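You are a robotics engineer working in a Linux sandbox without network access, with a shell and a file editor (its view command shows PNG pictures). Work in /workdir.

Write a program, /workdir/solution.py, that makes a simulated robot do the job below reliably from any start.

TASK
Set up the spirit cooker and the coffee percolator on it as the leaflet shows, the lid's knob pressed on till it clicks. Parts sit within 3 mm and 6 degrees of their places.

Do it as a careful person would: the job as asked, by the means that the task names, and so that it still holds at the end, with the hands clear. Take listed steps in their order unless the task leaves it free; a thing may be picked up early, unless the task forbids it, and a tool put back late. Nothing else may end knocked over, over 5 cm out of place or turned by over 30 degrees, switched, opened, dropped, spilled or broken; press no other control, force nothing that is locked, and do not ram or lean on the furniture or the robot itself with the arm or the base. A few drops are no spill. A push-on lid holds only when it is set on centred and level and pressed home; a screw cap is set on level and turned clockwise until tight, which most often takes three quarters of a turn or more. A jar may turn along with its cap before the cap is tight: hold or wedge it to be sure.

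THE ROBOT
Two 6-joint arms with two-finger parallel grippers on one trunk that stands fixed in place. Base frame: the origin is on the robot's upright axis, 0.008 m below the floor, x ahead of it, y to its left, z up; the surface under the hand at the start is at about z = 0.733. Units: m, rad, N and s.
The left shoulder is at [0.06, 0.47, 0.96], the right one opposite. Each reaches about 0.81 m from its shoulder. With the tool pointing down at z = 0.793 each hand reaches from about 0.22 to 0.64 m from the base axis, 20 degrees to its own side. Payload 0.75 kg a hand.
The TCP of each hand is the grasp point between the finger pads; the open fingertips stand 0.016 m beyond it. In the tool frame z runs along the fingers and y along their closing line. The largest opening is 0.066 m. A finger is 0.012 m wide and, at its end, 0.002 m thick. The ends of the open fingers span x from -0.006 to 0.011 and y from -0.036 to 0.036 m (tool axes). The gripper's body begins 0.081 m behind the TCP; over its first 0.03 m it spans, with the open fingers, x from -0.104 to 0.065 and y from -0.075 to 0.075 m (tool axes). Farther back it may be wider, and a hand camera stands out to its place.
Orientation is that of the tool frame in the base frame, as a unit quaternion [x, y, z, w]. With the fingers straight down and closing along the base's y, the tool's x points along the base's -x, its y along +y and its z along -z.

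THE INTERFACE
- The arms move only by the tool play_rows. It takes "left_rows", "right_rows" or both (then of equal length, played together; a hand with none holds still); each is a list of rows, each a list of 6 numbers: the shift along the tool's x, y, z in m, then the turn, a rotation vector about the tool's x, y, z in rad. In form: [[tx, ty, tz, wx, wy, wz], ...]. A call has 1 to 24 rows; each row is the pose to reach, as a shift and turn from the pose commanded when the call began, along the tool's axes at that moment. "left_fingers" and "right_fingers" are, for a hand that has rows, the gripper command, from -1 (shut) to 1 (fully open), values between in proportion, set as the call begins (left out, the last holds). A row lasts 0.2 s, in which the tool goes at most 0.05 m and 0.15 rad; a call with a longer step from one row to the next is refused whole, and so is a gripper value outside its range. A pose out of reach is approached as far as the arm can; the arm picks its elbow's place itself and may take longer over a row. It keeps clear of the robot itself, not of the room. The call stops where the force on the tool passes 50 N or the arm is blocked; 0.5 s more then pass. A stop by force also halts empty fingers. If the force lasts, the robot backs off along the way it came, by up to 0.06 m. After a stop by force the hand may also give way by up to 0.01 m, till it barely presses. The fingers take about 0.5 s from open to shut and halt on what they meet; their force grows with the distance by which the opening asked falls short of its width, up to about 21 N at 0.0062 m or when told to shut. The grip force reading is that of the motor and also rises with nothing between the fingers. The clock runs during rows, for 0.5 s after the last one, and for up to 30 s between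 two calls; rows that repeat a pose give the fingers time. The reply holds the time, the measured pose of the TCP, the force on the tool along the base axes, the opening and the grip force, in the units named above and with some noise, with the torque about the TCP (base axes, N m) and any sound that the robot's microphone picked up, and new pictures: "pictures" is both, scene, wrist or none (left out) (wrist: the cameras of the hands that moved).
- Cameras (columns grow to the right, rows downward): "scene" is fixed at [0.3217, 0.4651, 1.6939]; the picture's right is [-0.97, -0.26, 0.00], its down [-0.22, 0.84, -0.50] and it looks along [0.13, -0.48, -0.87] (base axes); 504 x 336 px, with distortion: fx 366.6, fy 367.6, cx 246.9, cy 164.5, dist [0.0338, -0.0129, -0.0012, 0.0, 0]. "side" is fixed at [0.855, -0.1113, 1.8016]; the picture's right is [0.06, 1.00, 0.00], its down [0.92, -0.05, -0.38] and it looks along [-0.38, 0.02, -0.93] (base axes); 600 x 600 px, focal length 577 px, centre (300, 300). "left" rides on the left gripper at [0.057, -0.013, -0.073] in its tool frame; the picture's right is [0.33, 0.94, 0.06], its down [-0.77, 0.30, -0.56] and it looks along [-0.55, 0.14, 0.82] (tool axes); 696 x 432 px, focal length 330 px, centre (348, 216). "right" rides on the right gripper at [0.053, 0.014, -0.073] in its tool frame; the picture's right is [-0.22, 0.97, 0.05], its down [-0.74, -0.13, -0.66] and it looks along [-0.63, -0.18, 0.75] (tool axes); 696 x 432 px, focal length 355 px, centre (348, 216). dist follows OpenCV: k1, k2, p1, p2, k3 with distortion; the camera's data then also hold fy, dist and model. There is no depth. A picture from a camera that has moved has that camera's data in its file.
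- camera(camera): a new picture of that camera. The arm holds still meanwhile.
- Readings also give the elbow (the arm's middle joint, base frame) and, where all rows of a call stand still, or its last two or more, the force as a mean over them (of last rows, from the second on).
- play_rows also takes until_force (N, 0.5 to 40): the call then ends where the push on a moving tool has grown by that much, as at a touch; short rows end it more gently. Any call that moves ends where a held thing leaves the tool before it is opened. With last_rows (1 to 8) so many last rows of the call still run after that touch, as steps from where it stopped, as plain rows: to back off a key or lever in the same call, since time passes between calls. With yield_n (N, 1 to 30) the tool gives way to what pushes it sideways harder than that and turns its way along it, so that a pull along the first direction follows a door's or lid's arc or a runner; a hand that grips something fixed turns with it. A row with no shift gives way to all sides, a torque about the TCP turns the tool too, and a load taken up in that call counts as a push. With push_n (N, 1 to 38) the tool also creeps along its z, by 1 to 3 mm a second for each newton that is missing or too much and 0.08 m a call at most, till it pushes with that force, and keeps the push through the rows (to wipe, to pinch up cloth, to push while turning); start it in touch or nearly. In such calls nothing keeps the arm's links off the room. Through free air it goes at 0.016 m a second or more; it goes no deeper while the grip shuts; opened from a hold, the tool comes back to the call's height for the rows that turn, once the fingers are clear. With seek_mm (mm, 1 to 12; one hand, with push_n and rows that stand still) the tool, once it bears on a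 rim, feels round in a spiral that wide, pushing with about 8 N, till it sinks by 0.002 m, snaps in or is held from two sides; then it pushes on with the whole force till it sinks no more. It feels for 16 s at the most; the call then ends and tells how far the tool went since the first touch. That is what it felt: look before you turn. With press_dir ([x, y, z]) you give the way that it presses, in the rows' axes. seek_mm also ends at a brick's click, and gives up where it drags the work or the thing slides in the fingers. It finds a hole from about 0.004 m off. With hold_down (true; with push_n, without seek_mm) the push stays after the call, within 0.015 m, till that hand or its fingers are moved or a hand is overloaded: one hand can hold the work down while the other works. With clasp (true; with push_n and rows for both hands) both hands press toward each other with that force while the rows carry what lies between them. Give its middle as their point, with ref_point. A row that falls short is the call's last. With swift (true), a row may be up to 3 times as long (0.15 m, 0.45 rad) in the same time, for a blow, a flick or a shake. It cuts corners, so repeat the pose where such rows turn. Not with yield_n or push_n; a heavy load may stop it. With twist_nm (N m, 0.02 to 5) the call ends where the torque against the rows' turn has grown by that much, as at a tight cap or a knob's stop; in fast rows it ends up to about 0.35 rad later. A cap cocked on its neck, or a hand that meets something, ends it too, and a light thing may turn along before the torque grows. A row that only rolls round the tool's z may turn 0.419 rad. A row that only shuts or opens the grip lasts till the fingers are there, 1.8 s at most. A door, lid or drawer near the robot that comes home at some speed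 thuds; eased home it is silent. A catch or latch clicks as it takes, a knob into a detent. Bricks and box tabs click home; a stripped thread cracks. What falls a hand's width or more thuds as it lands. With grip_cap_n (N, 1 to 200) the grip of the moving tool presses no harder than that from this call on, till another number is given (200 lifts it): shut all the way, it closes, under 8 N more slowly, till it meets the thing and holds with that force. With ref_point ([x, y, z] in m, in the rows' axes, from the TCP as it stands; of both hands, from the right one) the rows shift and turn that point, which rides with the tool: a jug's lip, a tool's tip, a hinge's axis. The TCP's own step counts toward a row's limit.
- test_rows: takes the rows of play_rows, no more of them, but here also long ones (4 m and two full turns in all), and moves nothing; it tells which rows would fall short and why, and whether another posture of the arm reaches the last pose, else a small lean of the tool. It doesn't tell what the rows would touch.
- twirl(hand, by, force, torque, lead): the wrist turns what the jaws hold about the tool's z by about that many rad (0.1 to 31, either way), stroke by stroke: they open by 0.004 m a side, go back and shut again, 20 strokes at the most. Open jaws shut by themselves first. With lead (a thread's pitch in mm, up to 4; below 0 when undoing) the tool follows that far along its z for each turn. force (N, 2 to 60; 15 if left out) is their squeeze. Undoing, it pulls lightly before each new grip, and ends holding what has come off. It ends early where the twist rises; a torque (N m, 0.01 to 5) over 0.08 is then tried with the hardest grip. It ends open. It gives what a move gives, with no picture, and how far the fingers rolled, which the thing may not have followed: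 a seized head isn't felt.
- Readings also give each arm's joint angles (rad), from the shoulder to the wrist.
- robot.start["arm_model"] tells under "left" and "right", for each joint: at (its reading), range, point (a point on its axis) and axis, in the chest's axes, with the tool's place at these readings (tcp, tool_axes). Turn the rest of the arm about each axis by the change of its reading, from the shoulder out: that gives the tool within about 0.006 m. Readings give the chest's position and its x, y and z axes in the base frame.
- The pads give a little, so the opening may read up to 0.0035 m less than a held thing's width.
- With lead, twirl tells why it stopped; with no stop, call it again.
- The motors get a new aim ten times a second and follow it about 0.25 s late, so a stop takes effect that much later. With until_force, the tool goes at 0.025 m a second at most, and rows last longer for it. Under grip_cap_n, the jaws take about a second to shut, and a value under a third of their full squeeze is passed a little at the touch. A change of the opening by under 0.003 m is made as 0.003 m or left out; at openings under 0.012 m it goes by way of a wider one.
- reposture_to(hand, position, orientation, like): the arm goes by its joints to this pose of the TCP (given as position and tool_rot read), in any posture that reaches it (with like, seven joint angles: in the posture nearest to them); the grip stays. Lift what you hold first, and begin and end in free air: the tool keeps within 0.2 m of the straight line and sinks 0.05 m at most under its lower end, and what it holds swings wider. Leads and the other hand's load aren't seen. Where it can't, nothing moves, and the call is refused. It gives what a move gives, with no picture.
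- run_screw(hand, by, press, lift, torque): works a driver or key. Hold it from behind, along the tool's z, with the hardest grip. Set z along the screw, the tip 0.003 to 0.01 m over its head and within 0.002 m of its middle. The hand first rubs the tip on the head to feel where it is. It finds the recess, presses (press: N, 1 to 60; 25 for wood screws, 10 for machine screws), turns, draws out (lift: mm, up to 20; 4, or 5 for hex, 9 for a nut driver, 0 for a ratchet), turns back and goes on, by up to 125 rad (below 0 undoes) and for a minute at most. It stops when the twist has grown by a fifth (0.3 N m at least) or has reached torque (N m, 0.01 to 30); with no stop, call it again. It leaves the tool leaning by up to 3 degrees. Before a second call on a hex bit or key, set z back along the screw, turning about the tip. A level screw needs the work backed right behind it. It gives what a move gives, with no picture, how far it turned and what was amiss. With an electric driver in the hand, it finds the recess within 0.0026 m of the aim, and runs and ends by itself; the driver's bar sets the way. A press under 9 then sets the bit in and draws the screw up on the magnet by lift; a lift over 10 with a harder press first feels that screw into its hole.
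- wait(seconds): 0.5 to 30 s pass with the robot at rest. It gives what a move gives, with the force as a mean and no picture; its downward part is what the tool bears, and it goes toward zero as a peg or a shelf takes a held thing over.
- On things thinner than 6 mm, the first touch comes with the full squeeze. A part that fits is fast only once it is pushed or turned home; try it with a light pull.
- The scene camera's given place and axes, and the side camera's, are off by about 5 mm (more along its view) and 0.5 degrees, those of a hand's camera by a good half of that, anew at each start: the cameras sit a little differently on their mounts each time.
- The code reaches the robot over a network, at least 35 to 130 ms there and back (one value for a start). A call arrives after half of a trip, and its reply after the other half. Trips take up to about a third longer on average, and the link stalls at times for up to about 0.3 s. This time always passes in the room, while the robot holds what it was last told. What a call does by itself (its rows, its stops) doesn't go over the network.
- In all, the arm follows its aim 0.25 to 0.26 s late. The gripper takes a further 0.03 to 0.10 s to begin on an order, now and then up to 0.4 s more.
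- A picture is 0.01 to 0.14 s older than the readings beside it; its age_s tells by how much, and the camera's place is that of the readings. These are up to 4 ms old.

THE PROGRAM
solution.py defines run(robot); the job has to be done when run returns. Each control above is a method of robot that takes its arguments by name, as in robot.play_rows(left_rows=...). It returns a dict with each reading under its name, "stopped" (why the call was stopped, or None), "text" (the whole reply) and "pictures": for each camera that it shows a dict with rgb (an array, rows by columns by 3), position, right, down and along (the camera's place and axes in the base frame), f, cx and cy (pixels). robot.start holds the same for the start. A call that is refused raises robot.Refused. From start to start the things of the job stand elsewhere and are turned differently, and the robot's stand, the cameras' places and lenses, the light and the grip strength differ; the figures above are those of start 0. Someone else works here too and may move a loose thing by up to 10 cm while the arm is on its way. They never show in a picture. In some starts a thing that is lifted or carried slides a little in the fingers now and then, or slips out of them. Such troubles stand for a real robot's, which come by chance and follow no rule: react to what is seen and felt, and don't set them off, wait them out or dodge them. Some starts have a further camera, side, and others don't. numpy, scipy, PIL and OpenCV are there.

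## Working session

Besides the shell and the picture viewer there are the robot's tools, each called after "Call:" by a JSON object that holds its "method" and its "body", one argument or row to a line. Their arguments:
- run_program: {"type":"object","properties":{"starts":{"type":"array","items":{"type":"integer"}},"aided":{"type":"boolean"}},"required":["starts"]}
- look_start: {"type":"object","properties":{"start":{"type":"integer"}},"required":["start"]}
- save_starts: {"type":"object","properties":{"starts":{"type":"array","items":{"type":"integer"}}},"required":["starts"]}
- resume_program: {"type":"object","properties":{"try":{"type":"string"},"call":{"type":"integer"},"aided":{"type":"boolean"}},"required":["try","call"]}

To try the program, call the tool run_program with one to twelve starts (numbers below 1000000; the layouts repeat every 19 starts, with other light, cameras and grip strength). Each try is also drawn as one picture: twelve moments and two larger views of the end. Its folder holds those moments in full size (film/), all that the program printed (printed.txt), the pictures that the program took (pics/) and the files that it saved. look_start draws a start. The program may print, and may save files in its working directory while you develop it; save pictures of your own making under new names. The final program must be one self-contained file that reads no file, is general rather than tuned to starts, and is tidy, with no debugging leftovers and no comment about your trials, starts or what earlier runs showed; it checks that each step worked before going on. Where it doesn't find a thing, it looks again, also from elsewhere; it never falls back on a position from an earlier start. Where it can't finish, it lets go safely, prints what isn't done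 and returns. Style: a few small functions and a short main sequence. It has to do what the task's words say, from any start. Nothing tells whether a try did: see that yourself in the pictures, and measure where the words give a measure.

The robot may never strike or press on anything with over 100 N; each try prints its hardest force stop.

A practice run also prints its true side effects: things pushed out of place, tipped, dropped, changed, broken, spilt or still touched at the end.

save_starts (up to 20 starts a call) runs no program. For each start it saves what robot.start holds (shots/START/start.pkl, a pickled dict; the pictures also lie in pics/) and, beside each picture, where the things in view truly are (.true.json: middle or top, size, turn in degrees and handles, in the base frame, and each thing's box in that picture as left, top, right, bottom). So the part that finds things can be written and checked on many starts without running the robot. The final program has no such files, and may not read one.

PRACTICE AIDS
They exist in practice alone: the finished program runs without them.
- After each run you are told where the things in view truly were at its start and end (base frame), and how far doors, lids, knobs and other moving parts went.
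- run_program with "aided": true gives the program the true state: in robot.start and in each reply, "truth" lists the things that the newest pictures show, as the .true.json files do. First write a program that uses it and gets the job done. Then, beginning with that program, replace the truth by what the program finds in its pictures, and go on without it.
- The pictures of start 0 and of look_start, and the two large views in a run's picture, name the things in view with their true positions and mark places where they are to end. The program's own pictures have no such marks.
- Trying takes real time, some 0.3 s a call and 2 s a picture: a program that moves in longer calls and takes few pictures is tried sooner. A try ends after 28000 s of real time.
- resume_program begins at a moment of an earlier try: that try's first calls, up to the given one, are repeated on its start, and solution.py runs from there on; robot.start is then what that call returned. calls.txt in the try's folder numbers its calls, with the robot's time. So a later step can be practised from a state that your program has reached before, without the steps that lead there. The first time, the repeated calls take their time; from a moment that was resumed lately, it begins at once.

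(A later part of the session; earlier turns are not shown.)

```bash
cd /workdir && ls && wc -l src/*
```

```text
an1.py
an2.py
an3.py
an4.py
an5.py
an6.py
an7.py
ba0.pkl
ba0.py
build.py
core.py
dev.py
e1.py
e2.py
e3.py
ed.py
lg.sh
lib0.py
m.py
old
ov.py
par.sh
pics
rp.py
runs
seg.sh
shots
shp.py
solution.py
src
start0
t.py
t10.py
t2.py
t5.py
t7.py
t8.py
t9.py
tb.py
tb2.py
tfar.py
tplan.py
tpush.py
v
vis0.py
x_drop.py
x_mot.py
x_sat.py
x_servo.py
x_survey.py
   84 src/10_geometry.py
   92 src/20_solids.py
   62 src/30_kinds.py
   79 src/40_belief.py
  102 src/50_picture.py
  162 src/60_arm.py
  249 src/70_scene.py
  265 src/80_plan.py
  428 src/90_skills.py
 1523 total
```

```bash
cd /workdir && cat src/10_* src/20_* src/30_* src/40_*
```

```text
"""Sets up the spirit cooker and the percolator on it.

Edge models of the parts are fitted to the hand cameras' pictures. One Kalman filter holds the
parts' poses together with the arms' calibration. Every part is picked, set into its seat and
looked at again before the next one is taken.
"""
from contextlib import suppress
from dataclasses import dataclass, replace
from functools import partial
from itertools import permutations

import cv2
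import numpy as np
from numpy.linalg import inv, norm
from scipy.spatial import ConvexHull
from scipy.spatial.transform import Rotation

MM = 1e-3
X, Y, Z = range(3)


# ---------------------------------------------------------------- geometry (poses are 4 x 4)

def shift(x=0., y=0., z=0.):
    pose = np.eye(4)
    pose[:3, 3] = x, y, z
    return pose


def turn(axis, angle):
    """Rotation about a coordinate axis; an array of angles gives an array of poses."""
    pose = np.tile(np.eye(4), np.shape(angle) + (1, 1))
    i, j = (axis + 1) % 3, (axis + 2) % 3
    pose[..., i, i] = pose[..., j, j] = np.cos(angle)
    pose[..., j, i], pose[..., i, j] = np.sin(angle), -np.sin(angle)
    return pose


def to_pose(vector):
    pose = shift(*vector[:3])
    pose[:3, :3] = Rotation.from_rotvec(vector[3:6]).as_matrix()
    return pose


def to_vector(pose):
    return np.r_[pose[:3, 3], Rotation.from_matrix(pose[:3, :3]).as_rotvec()]


def adjoint(pose):
    """Carries a small shift and turn from the pose's own axes to the outer ones."""
    result = np.kron(np.eye(2), pose[:3, :3])
    result[:3, 3:] = np.cross(pose[:3, 3], pose[:3, :3].T).T
    return result


def apply(pose, points):
    return np.asarray(points) @ pose[:3, :3].T + pose[:3, 3]


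def unit(vectors):
    return vectors / (norm(vectors, axis=-1, keepdims=True) + 1e-12)


def spins(count):
    return turn(Z, np.arange(count) * 2 * np.pi / count)


def heading(pose):
    return np.arctan2(pose[..., 1, 0], pose[..., 0, 0])


def tilt(pose):
    return np.arccos(np.clip(pose[..., 2, 2], -1, 1))


def glide(start, ends, share):
    """Poses part of the way from a level pose to others."""
    poses = start @ turn(Z, share * heading(inv(start) @ ends))
    poses[..., :3, 3] += np.asarray(share)[..., None] * (ends - start)[..., :3, 3]
    return poses


DOWN = turn(Y, np.pi)

# ---------------------------------------------------------------- solids (given in mm)

def trace(line):
    """Points about a millimetre apart along a polyline, and the steps between them."""
    line = np.array(line, float)
    points = np.vstack([np.linspace(a, b, int(norm(b - a)) + 1, endpoint=False)
                        for a, b in zip(line, line[1:])] + [line[-1:]]) * MM
    return np.c_[(points[1:] + points[:-1]) / 2, np.diff(points, axis=0)]


def circle(radius, z, count=160):
    angle = np.linspace(0, 2 * np.pi, count + 1)
    return np.c_[radius * np.cos(angle), radius * np.sin(angle), np.full(count + 1, z)]


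class Lathe:
    """A turned body: its profile is (radius, z, whether that ring shows as an edge)."""

    def __init__(self, *profile):
        self.profile = np.array(profile)[:, :2] * MM
        self.wall = trace(self.profile / MM)
        rings = [circle(r, z, int(24 + 3 * r)) * MM for r, z, sharp in profile if sharp]
        self.rings = np.vstack([np.c_[ring[1:], np.diff(ring, axis=0)] for ring in rings] + [np.zeros((0, 6))])

    def edges(self, eye):
        """Rings and silhouette as rows of point and step."""
        r, z, dr, dz = np.tile(self.wall, (2, 1)).T
        cosine = (r + (eye[2] - z) * dr / np.maximum(dz, 1e-9)) / np.hypot(*eye[:2])
        angle = np.arctan2(eye[1], eye[0]) + np.arccos(cosine.clip(-1, 1)) * np.repeat([1, -1], len(self.wall))
        c, s = np.cos(angle), np.sin(angle)
        return np.r_[self.rings, np.c_[r * c, r * s, z, dr * c, dr * s, dz][(abs(cosine) < 1) & (dz > 0)]]

    def hides(self, eye, points):
        ray, (r, z), (dr, dz) = points - eye, self.profile[:-1].T, np.diff(self.profile, axis=0).T + 1e-6
        r0, r1 = r + dr / dz * (eye[2] - z), dr / dz * ray[:, 2:]
        a = (ray[:, :2] ** 2).sum(1)[:, None] - r1 ** 2
        b = (ray[:, :2] @ eye[:2])[:, None] - r0 * r1
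        square = b * b - a * (eye[:2] @ eye[:2] - r0 ** 2)
        along = (np.multiply.outer([-1, 1], np.sqrt(abs(square))) - b) / a
        height = (eye[2] + along * ray[:, 2:] - z) / dz
        return ((square > 0) & (abs(along - .5) < .5) & (abs(height - .5) < .5)).any((0, 2))


class Block:
    """A convex body and the lines on it that show as edges."""

    def __init__(self, corners, lines=()):
        self.planes = ConvexHull(np.array(corners) * MM).equations
        self.lines = np.vstack([trace(line) for line in lines] + [np.zeros((0, 6))])

    def edges(self, eye):
        return self.lines

    def hides(self, eye, points):
        rate = (points - eye) @ self.planes[:, :3].T + 1e-12
        along = -(self.planes @ np.r_[eye, 1]) / rate
        return np.where(rate < 0, along, 0).max(1) < np.where(rate > 0, along, 1).min(1)


class Placed:
    """A solid at another pose."""

    def __init__(self, solid, pose):
        self.solid, self.pose, self.back = solid, pose, inv(pose)

    def edges(self, eye):
        edges = self.solid.edges(apply(self.back, eye))
        return np.c_[apply(self.pose, edges[:, :3]), edges[:, 3:] @ self.pose[:3, :3].T]

    def hides(self, eye, points):
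        return self.solid.hides(apply(self.back, eye), apply(self.back, points))


def tube(radius, *way):
    """Cylinders along a way in the x-z plane."""
    return [Placed(Lathe((radius, 0, 0), (radius, np.hypot(x1 - x0, z1 - z0), 0)),
                   shift(x0 * MM, 0, z0 * MM) @ turn(Y, np.arctan2(x1 - x0, z1 - z0)))
            for (x0, z0), (x1, z1) in zip(way, way[1:])]


def socket(pose):
    def rectangle(x0, x1, y, z):
        return apply(pose, [(x0, -y, z), (x1, -y, z), (x1, y, z), (x0, y, z), (x0, -y, z)])
    foot, top = rectangle(36.4, 62.1, 5.2, 38.8), rectangle(36.4, 62.1, 5.2, 50)
    return Block(np.r_[foot, top], [foot, top, rectangle(37.9, 60.7, 3.6, 50), *zip(foot[1:], top[1:])])


def plate(half, outline, pieces):
    """A flat part in the x-z plane; pieces are the corner numbers of its convex parts."""
    front, back = (np.insert(np.array(outline + outline[:1], float), 1, y, axis=1) for y in (-half, half))
    lines = [front, back, *zip(front[1:], back[1:])]
    return [Block(np.r_[front[piece], back[piece]], () if i else lines) for i, piece in enumerate(pieces)]
# ---------------------------------------------------------------- the parts (mm, at nominal size)

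@dataclass(eq=False)
class Kind:
    name: str
    colour: str
    solids: list
    bulk: list              # upright rings that the hand must miss: x, y, top, inner and outer radius
    grip: tuple             # where the fingertips go: x, y, z; they close along y
    width: float            # thickness there
    opening: float          # of the fingers before and after
    seat: tuple = None      # the part that bears it, and its place on that one: x, z
    depth: float = 0        # how far it sinks from first touch to its seat
    symmetry: int = 0       # number of like turns about its axis; 0 if it is round
    weight: float = 1       # at most, in N

    def __post_init__(self):
        self.radius = (abs(self.bulk[0][0]) + self.bulk[0][4]) * MM
        self.height = max(ring[2] for ring in self.bulk) * MM
        self.headings = spins(18)[:18 // self.symmetry if self.symmetry and self.radius > .02 else 1]


BASE = Kind('base', 'steel', [
    Lathe((72.5, 0, 1), (72.5, 29.1, 1), (69.4, 29.2, 1), (69.4, 37.1, 0), (66.8, 38.8, 1), (27, 38.8, 1),
          (25.7, 37.2, 1)), *map(socket, spins(3))],
    [(0, 0, 39, 25, 73)] + [(*apply(spin, (x, 0, 50)), 0, 7) for spin in spins(3) for x in (41, 49, 57)],
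    (0, 49, 24), 45, 66, symmetry=3)
BURNER = Kind('burner', 'brass', [
    Lathe((0, 0, 0), (24.2, 0, 1), (24.2, 26.8, 0), (29, 26.8, 0), (29, 27.1, 1), (24.9, 27.1, 1),
          (24.9, 39.2, 1), (22.1, 42, 1), (16.3, 42, 1), (16.3, 27.7, 1), (0, 27.7, 0))],
    [(0, 0, 42, 0, 29)], (0, 0, 31), 50, 66, (BASE, 0, 13), 26, weight=2)
REST = Kind('pot rest', 'black', plate(
    1.9, [(-3.6, 0), (15.5, 0), (15.5, 50), (8.7, 50), (4.8, 42.5), (4.8, 36.4), (-15.5, 36.4), (-15.5, 31),
          (-3.6, 21.2)], [[0, 1, 5, 8], [1, 2, 3, 4, 5], [5, 6, 7, 8]]),
    [(-13, 0, 37, 0, 3), (-7, 0, 37, 0, 3), (0, 0, 37, 0, 3), (7, 0, 50, 0, 3), (13, 0, 50, 0, 3)],
    (7, 0, 26), 4, 15, (BASE, 43.3, 38.8), 11.2, symmetry=1)
SHIELD = Kind('wind shield', 'orange', [Lathe((73, 0, 1), (73, 66, 1), (70, 66, 1), (70, 0, 1))],
              [(0, 0, 66, 70, 73)], (0, 71.5, 46), 3, 24, (BASE, 0, 29.2), 10, weight=2.5)
POT = Kind('pot', 'blue', [
    Lathe((0, 0, 0), (45.4, 0, 1), (45.9, 3, 0), (45.9, 97, 1), (43.7, 97, 1), (43.7, 3, 0), (0, 3, 0)),
    *tube(5.1, (46, 85), (70, 85), (76.7, 78), (76.7, 49), (70, 42.5), (46, 38.5)),
    *tube(4.6, (-45, 52), (-59.5, 67), (-67, 88.5))],
    [(0, 0, 97, 43.7, 46), (54, 0, 91, 0, 8), (65, 0, 91, 0, 8), (76, 0, 91, 0, 8), (-56, 0, 80, 0, 9), (-66, 0, 91, 0, 8)],
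    (0, 44.8, 77), 3, 24, (BASE, 0, 75.2), 14, symmetry=1, weight=3.5)
STEM = Kind('stem', 'steel', [
    Lathe((0, 0, 0), (41.5, 0, 0), (41.5, 4, 1), (4.6, 14, 0), (4.6, 48, 0), (7.6, 48, 0), (7.6, 49, 1),
          (4.6, 49, 0), (4.6, 85.7, 0), (3.4, 88, 1), (0, 88, 0))],
    [(0, 0, 14, 0, 42), (0, 0, 88, 0, 5)], (0, 0, 70), 9, 28, (POT, 0, 3), 94)
BASKET = Kind('basket', 'steel', [
    Lathe((0, 0, 0), (36.7, 0, 1), (36.7, 29, 1), (34.1, 29, 1), (34.1, 3, 1), (8.7, 3, 0), (8.7, 38.5, 1),
          (5.1, 38.5, 1), (5.1, 0, 0))],
    [(0, 0, 29, 0, 37), (0, 0, 39, 0, 9)], (0, 0, 23), 17, 32, (STEM, 0, 49), 45)
LID = Kind('lid', 'blue', [
    Lathe((42, 0, 0), (42, 8, 0), (47.4, 8, 0), (47.4, 10.5, 1), (12.1, 15.3, 1), (12.1, 29.1, 1),
          (8.6, 29.1, 1), (8.6, 34.2, 0), (7.2, 35.7, 1), (0, 35.7, 0))],
    [(0, 0, 16, 0, 48), (0, 0, 36, 0, 12)], (0, 0, 18), 24, 44, (POT, 0, 89), 8)
KNOB = Kind('knob', 'brass', [
    Lathe((0, 0, 0), (14, 0, 1), (14.5, 8.9, 0), (14.5, 14.6, 0), (10.7, 23, 1), (0, 23, 0))],
    [(0, 0, 23, 0, 15)], (0, 0, 5), 29, 48, (LID, 0, 29.1), 7)

LEAFLET = [BASE, BURNER, REST, REST, REST, SHIELD, POT, STEM, BASKET, LID, KNOB]
RACK = 8 * MM
# ---------------------------------------------------------------- what is known, and how well

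class Belief:
    """Kalman filter over the parts' common scale and the poses of all frames."""

    def __init__(self):
        self.frames, self.scale, self.cov = [], 1., np.array([[.03 ** 2]])

    def between(self, frame, other):
        """Pose of frame in other, and how that pose and the scale depend on the errors."""
        rate = adjoint(inv(frame.pose)) @ (frame.rate() - other.rate())
        return inv(other.pose) @ frame.pose, np.r_[rate, np.eye(1, len(self.cov))]

    def update(self, rate, error, noise):
        gain = self.cov @ rate.T @ inv(rate @ self.cov @ rate.T + noise)
        step, keep = gain @ error, np.eye(len(gain)) - gain @ rate
        self.cov = keep @ self.cov @ keep.T + gain @ noise @ gain.T
        self.scale += step[0]
        for frame in self.frames:
            frame.local = frame.local @ to_pose(step[frame.index])


class Frame:
    """A frame whose pose in its parent is uncertain; its joint, if it has one, is known."""

    def __init__(self, belief, parent, local, sigma):
        self.belief, self.parent, self.local, self.joint = belief, parent, local, shift()
        self.index = slice(len(belief.cov), len(belief.cov) + 6)
        belief.cov = np.pad(belief.cov, (0, 6))
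        belief.frames.append(self)
        self.loosen(np.diag(sigma) ** 2)

    @property
    def pose(self):
        return (self.parent.pose @ self.local if self.parent else self.local) @ self.joint

    def rate(self):
        rate = self.parent.rate() if self.parent else np.zeros((6, len(self.belief.cov)))
        rate[:, self.index] = adjoint(self.pose @ inv(self.joint))
        return rate

    def loosen(self, spread):
        self.belief.cov[self.index, self.index] += spread

    def forget(self, sigma, keep=0.):
        """Lets what is known of this frame's own error fade."""
        self.belief.cov[self.index] *= keep
        self.belief.cov[:, self.index] *= keep
        self.loosen(np.diag(sigma) ** 2 * (1 - keep ** 2))

    def attach(self, parent):
        """From now on the frame moves with another parent."""
        self.local, rate = self.belief.between(self, parent)
        change = np.eye(len(self.belief.cov))
        change[self.index] = rate[:6]
        self.parent, self.belief.cov = parent, change @ self.belief.cov @ change.T


class Part(Frame):
    def __init__(self, belief, table, kind):
        super().__init__(belief, table, shift(), np.zeros(6))
        self.kind, self.score, self.found, self.seated = kind, 0., False, False
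        self.ray, self.confirmed = np.zeros(3), False       # along which it was seen; whether also from elsewhere
        self.votes = np.zeros(120)                          # for each heading
        self.misses = 0                                     # pictures in a row that should have shown it

    @property
    def root(self):
        """The lowest part of its stack."""
        return self.parent.root if isinstance(self.parent, Part) else self

    @property
    def sunk(self):
        """How far it has to rise to come free."""
        return 0 if self.root is self else self.kind.depth * MM * self.belief.scale

    def heading_clear(self):
        votes = np.roll(self.votes, -self.votes.argmax())
        return self.kind is not POT or votes[0] - votes[6:-5].max() > .04
```

```bash
cd /workdir && cat src/50_* src/60_* 
```

```text
# ---------------------------------------------------------------- pictures

@dataclass
class Fit:
    error: np.ndarray               # shift, turn and change of scale that bring the model onto the picture
    score: float = 0.               # share of the model's edges that the picture shows
    length: float = 0.              # of the model's edges, in pixels
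    measured: np.ndarray = None     # the error by the picture alone
    noise: np.ndarray = None        # and its covariance


class Picture:
    """A picture with its edge points, indexed by place and direction."""
    BINS = 12

    def __init__(self, data):
        self.rgb, self.focal = data['rgb'].astype(np.float32), data['f']
        self.centre, self.size = np.array([data['cx'], data['cy']]) - .5, np.array(self.rgb.shape[1::-1])
        self.random = np.random.default_rng(0)
        smooth = cv2.GaussianBlur(np.sqrt(self.rgb + 10), (0, 0), .8)
        gx, gy = cv2.Scharr(smooth, -1, 1, 0) / 32, cv2.Scharr(smooth, -1, 0, 1) / 32
        xx, xy, yy = (gx * gx).sum(2), (gx * gy).sum(2), (gy * gy).sum(2)
        strength, angle = np.sqrt((xx + yy + np.hypot(xx - yy, 2 * xy)) / 2), np.arctan2(2 * xy, xx - yy) / 2
        grid, normal = np.dstack(np.indices(angle.shape, np.float32)[::-1]), np.dstack([np.cos(angle), np.sin(angle)])
        before, after = (cv2.remap(strength, grid + side * normal, None, cv2.INTER_LINEAR) for side in (-1, 1))
        ridge = (strength > before) & (strength >= after) & (strength > .15)
        offset = (after - before)[ridge] / (2 * (2 * strength - before - after)[ridge])
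        self.points = np.r_[[[1e4, 1e4]], grid[ridge] + offset[:, None] * normal[ridge]]
        self.weights = np.r_[0, np.minimum(1, strength[ridge] / .6)]
        self.nearest = np.zeros((2, self.BINS) + angle.shape, np.int32)
        for strong, direction in np.ndindex(2, self.BINS):
            chosen = ridge & (strength > .35 * strong) & (np.cos(2 * angle - direction * 2 * np.pi / self.BINS) > .7)
            labels = cv2.distanceTransformWithLabels(np.uint8(~chosen), cv2.DIST_L2, 5, labelType=cv2.DIST_LABEL_PIXEL)[1]
            self.nearest[strong, direction] = np.r_[0, np.flatnonzero(chosen[ridge]) + 1][labels]

    def project(self, points):
        return points[..., :2] / np.maximum(points[..., 2:], 1e-3) * self.focal + self.centre

    def inside(self, pixels):
        return ((pixels > 3) & (pixels < self.size - 4)).all(-1)

    def coloured(self, colour):
        red, green, blue = np.moveaxis(cv2.blur(self.rgb, (2, 2)) + 4, 2, 0)
        return {'steel': (blue > .68 * red) & (blue < 1.25 * red) & (green > 50),
                'brass': (blue < .55 * red) & (green > .45 * red),
                'orange': (green < .62 * red) & (blue < .5 * red),
                'blue': blue > 1.08 * red,
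                'black': np.maximum(red, blue) < .48 * np.percentile(red, 85)}[colour]

    def match(self, pixels, normals, reach):
        """For model points: distance to the nearest edge of their direction, and how well it fits."""
        column, row = np.moveaxis((pixels + .5).astype(int).clip(0, self.size - 1), -1, 0)
        direction = np.round(np.arctan2(normals[:, 1], normals[:, 0]) * self.BINS / np.pi).astype(int) % self.BINS
        index = self.nearest[int(reach > 2), direction, row, column]
        gap = self.points[index] - pixels
        across = gap[..., 0] * normals[:, 0] + gap[..., 1] * normals[:, 1]
        along = gap[..., 0] * normals[:, 1] - gap[..., 1] * normals[:, 0]
        return across, self.weights[index] * np.exp(-(across ** 2 + along ** 2 / 4) / (2 * reach ** 2))

    def sample(self, pose, edges):
        """Evenly spread pixels on the edges, their normals, how they move with the pose, and the length."""
        start = self.project(apply(pose, edges[:, :3]))
        step = self.project(apply(pose, edges[:, :3] + edges[:, 3:])) - start
        length = np.cumsum(norm(step, axis=1))
        chosen = np.searchsorted(length, np.linspace(0, length[-1], int(np.clip(length[-1] / 3, 20, 160))))
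        points, seen = edges[chosen, :3], apply(pose, edges[chosen, :3])
        rate = (pose[:2, :3] - (seen[:, :2] / seen[:, 2:])[..., None] * pose[2, :3]) * self.focal / seen[:, 2:, None]
        rate = np.dstack([rate, np.cross(points[:, None], rate), rate @ points[..., None]])
        return start[chosen], unit(step[chosen])[:, ::-1] * [1, -1], rate, length[-1]

    def fit(self, outline, pose, spread, rounds=2):
        """Fits outline(pose), a model's visible edges, starting from many guesses within the spread."""
        result, prior = Fit(np.zeros(7)), inv(spread)
        for again in range(rounds):
            moved = pose @ to_pose(result.error)
            edges = outline(moved) * (1 + result.error[6])
            if len(edges) < 25:
                return Fit(result.error)
            pixels, normals, rate, length = self.sample(moved, edges)
            slope = (normals[:, None] @ rate)[:, 0]

            def rated(steps, reach):
                across, weight = self.match(pixels + np.tensordot(steps, rate, (1, 2)), normals, reach)
                total = steps + result.error
                return across, weight, weight.mean(1) - .002 * (total @ prior * total).sum(1)

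            doubt = np.sqrt((slope @ spread * slope).sum(1).mean())
            narrow = min(1, 1.5 / doubt) if again else 1
            steps = self.random.normal(size=(int(np.clip(10 * (doubt * narrow) ** 2, 30, 900)), 7))
            steps = np.r_[np.zeros((1, 7)), steps @ np.linalg.cholesky(spread).T * narrow]
            wide = np.clip(doubt * narrow / 5, 1.5, 6)
            steps = steps[np.argsort(-rated(steps, wide)[2])[:12]]
            for reach in np.geomspace(wide, .8, 7):
                across, weight, _ = rated(steps, reach)
                weighted = slope.T * (weight / (2 * reach ** 2))[:, None]
                pull = weighted @ across[..., None] - ((steps + result.error) @ prior)[..., None]
                steps = steps + np.linalg.solve(weighted @ slope + prior, pull)[..., 0]
            scores = rated(steps, 1.)[2]
            best = scores.argmax()
            error, noise = result.error + steps[best], inv(weighted[best] @ slope + np.eye(7))
            result = Fit(error, scores[best], length, error + noise @ prior @ error, noise)
        return result
# ---------------------------------------------------------------- the arms

AXES = Z, Y, Y, Z, Y, Z
LINKS = [shift(), shift(), shift(.05955, 0, .3), shift(z=.3), shift(), shift(z=.1997)]
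LINK_DOUBT = np.array([(4, 4, 4, 5, 5, 15), (0, 0, 0, 2, 15, 0), (1, 1, 1, 3, 15, 3), (1, 1, 1, 3, 3, 35),
                       (0, 0, 0, 3, 35, 0), (.5, .5, 1, 3, 3, 35)]) * MM
WOBBLE = np.array([.6, .6, .6, 4, 4, 4]) * MM
LIMITS = np.array([(-2.5, -1.5, .52, -2.9, .15, -3.), (2.5, 1.2, 2.9, 2.9, 2.18, 3.)])
PLAY = np.array([1, 12, 0, 0, 0, 0]) * MM            # how far friction makes each joint trail its aim
PAD = np.array([3.5, 0, 9]) * MM                     # where the fingers bear on a part
TIP = PAD + [0, 0, 7 * MM]
OPEN = 66 * MM
FINGER = [(10.5, -1, 17.5), (-2, -1, 17.5), (11, 3.5, 17.5), (-2, 3.5, 17.5), (21, 4, -42), (-23, 4, -42),
          (24, 29, -42), (-23, 29, -42), (30, 28, -48), (30, 8, -48), (30, 28, -80), (-23, 4, -80)]
FINGER_EDGES = np.vstack([trace([(8.35, 0, 15.2), (-.1, 0, 15.1), (-20.47, 5.6, -42)]),
                          trace([(9.37, 1.95, 16.06), (21.42, 26.4, -42)])])
FINGERS = {side: [Block(np.multiply(FINGER, (1, side, 1)))] for side in (-1, 1)}
PALM = [Block([(x, y, z) for x, half in ((-104, 25), (-30, 75), (65, 75)) for y in (-half, half) for z in (-81, -150)])]


class Trouble(Exception):
    """A step did not go as planned."""


class OutOfReach(Trouble):
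    """No hand can bring a part from where it is to where it belongs."""


class Arm:
    def __init__(self, robot, belief, side):
        self.robot, self.side, self.load, self.clicked = robot, side, None, False
        self.sign = 1 if side == 'left' else -1
        self.shoulder = np.array([.06, .47 * self.sign, .96])
        self.links = [Frame(belief, None, shift(*self.shoulder), LINK_DOUBT[0])]
        for link, sigma in zip(LINKS[1:], LINK_DOUBT[1:]):
            self.links.append(Frame(belief, self.links[-1], link, sigma))
        self.tool = Frame(belief, self.links[-1], shift(), WOBBLE)
        self.lead, self.strain, self.last_view = np.zeros((3, 6))
        self.read(robot.start)
        self.mount = inv(self.forward(self.angles)) @ self.camera_pose(robot.start['pictures'][side])
        self.camera = Frame(belief, self.tool, self.mount, np.array([2, 2, 4, 5, 5, 5]) * MM)

    @staticmethod
    def camera_pose(data):
        axes = Rotation.from_matrix(np.c_[data['right'], data['down'], data['along']])
        return to_pose(np.r_[data['position'], axes.as_rotvec()])

    def forward(self, angles, joints=6):
        """Pose that the robot itself reckons from the joint angles."""
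        pose = shift(*self.shoulder)
        for i in range(joints):
            pose = pose @ LINKS[i] @ turn(AXES[i], angles[..., i])
        return pose

    def inverse(self, pose, least_elbow=LIMITS[0, 2]):
        """Joint angles for poses, elbow up; the arm stretches toward a pose that it cannot reach."""
        wrist = (pose @ inv(LINKS[5]))[..., :3, 3] - self.shoulder
        upper, crank, fore = norm(LINKS[2][:3, 3]), np.arctan2(*LINKS[2][[0, 2], 3]), LINKS[3][2, 3]
        bend = np.arccos(np.clip(((wrist ** 2).sum(-1) - upper ** 2 - fore ** 2) / (2 * upper * fore), -1, 1))
        (x, y, z), bend = np.moveaxis(wrist, -1, 0), np.maximum(bend, least_elbow - crank)
        waist, elbow = np.arctan2(y, x), bend + crank
        lift = np.arctan2(np.hypot(x, y), z) - np.arctan2(fore * np.sin(bend), upper + fore * np.cos(bend)) - crank
        m = turn(Y, -lift - elbow) @ turn(Z, -waist) @ pose
        return np.stack([waist, lift, elbow, np.arctan2(m[..., 1, 2], m[..., 0, 2]), tilt(m),
                         np.arctan2(m[..., 2, 1], -m[..., 2, 0])], -1)

    def solve(self, pose):
        """Joint angles that truly bring the tool to the pose, by the calibration found so far."""
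        angles = self.inverse(pose)
        for _ in range(5):
            reached = shift()
            for link, axis, angle in zip(self.links, AXES, angles):
                reached = reached @ link.local @ turn(axis, angle)
            angles = self.inverse(self.forward(angles) @ inv(reached @ self.tool.local) @ pose)
        return angles

    def set_angles(self, angles):
        self.angles = angles
        for link, axis, angle in zip(self.links, AXES, angles):
            link.joint = turn(axis, angle)

    def read(self, reply):
        rotation = Rotation.from_quat(reply[f'{self.side}_tool_rot']).as_rotvec()
        self.set_angles(self.inverse(to_pose(np.r_[reply[f'{self.side}_position'], rotation]), 0))
        self.width, self.force = reply[f'{self.side}_width'], np.array(reply[f'{self.side}_force'])

    def picture(self):
        data = self.robot.camera(camera=self.side)['pictures'][self.side]
        self.set_angles(self.inverse(self.camera_pose(data) @ inv(self.mount), 0))
        keep = .85 * np.exp(-norm(self.angles - self.last_view) / 1.5)
        self.tool.forget(WOBBLE, keep)
        self.tool.local, self.last_view = to_pose(keep * to_vector(self.tool.local)), self.angles
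        return Picture(data)

    def play(self, rows, opening=None, **options):
        """Plays rows; tells whether they were all in reach."""
        options[f'{self.side}_rows'] = np.array(rows).tolist()
        if opening is not None:
            options[f'{self.side}_fingers'] = float(np.clip(2 * opening / OPEN - 1, -1, 1))
        reply = self.robot.play_rows(**options)
        self.read(reply)
        self.clicked |= any(sound in str(reply.get('heard')) for sound in ('click', 'snap'))
        if reply['stopped']:
            self.lead = np.zeros(6)
            raise Trouble(f"the {self.side} arm was stopped: {reply['stopped']}")
        return 'out of reach' not in reply['text']

    def follow(self, path, opening=None):
        """Moves through a list of joint angles, with each joint's aim leading by its friction."""
        aims, last = [self.angles + self.lead], self.angles
        for angles in np.clip(path, *LIMITS):
            self.lead, last = np.clip(self.lead + 6 * (angles - last), -PLAY, PLAY), angles
            way = self.forward(np.linspace(aims[-1], angles + self.lead, 9))
            steps = 8 * np.array([to_vector(inv(a) @ b) for a, b in zip(way, way[1:])])
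            count = int(max(norm(steps[:, :3], axis=1).max() / .04, norm(steps[:, 3:], axis=1).max() / .135)) + 1
            aims += list(np.linspace(aims[-1], angles + self.lead, count + 1)[1:])
        poses = self.forward(np.array(aims))
        for i in range(0, len(poses) - 1, 24):
            if not self.play([to_vector(inv(poses[i]) @ pose) for pose in poses[i + 1:i + 25]], opening):
                if norm((self.forward(self.angles) - poses[-1])[:3, 3]) > .03:
                    raise Trouble(f'the {self.side} arm does not reach')
        self.lead = np.clip(aims[-1] - self.angles, -PLAY, PLAY)
        self.strain = self.strain + aims[-1] - self.angles - self.lead

    def steer(self, goal, point):
        """A small step toward a pose. Sideways errors of the point count most; the wrist takes them up."""
        where = apply(self.tool.pose, point)
        axes = np.array([link.pose[:3, axis] for link, axis in zip(self.links, AXES)])
        rate = np.c_[np.cross(axes, [where - link.pose[:3, 3] for link in self.links]), axes].T
        error = np.r_[apply(goal, point) - where, to_vector(goal @ inv(self.tool.pose))[3:]] * [.6, .6, 1, .6, .6, .6]
        if norm(error[:3]) > .08 or norm(error[3:]) > .3:
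            raise Trouble(f'the {self.side} hand is far off its way')
        scale = np.array([.3, .3, 1, 10, 10, 10, 8, 30, 30, 100, 100, 100]) * MM
        for _ in range(2):      # the second time without joints that are at their ends
            angles = self.angles + np.linalg.pinv(np.r_[rate, np.eye(6)] / scale[:, None])[:, :6] @ (error / scale[:6])
            rate[:, angles != angles.clip(*LIMITS)] = 0
        self.follow([angles])

    def relax(self):
        """Takes back what the aims have run ahead of joints that were held up."""
        self.lead, self.strain = self.lead + self.strain, np.zeros(6)
        self.follow([self.angles])

    def line(self, goal, pace=.015, opening=None):
        """Straight to a pose, by so much a row."""
        way = to_vector(inv(self.tool.pose) @ goal)
        shares = np.linspace(0, 1, int(norm(way[:3]) / pace) + 2)[1:]
        self.follow([self.solve(self.tool.pose @ to_pose(share * way)) for share in shares], opening)

    def rise(self, height):
        self.line(shift(z=height) @ self.tool.pose, .008)

    def set_fingers(self, opening):
        self.play(np.zeros((4, 6)), opening)

    def holds(self, kind):
        return .4 * kind.width < self.width / MM < kind.width * 1.15 + 4

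    def bodies(self):
        """Poses and solids of the hand."""
        pose = self.tool.pose
        return [(pose, PALM)] + [(pose @ shift(y=side * self.width / 2), FINGERS[side]) for side in FINGERS]
```

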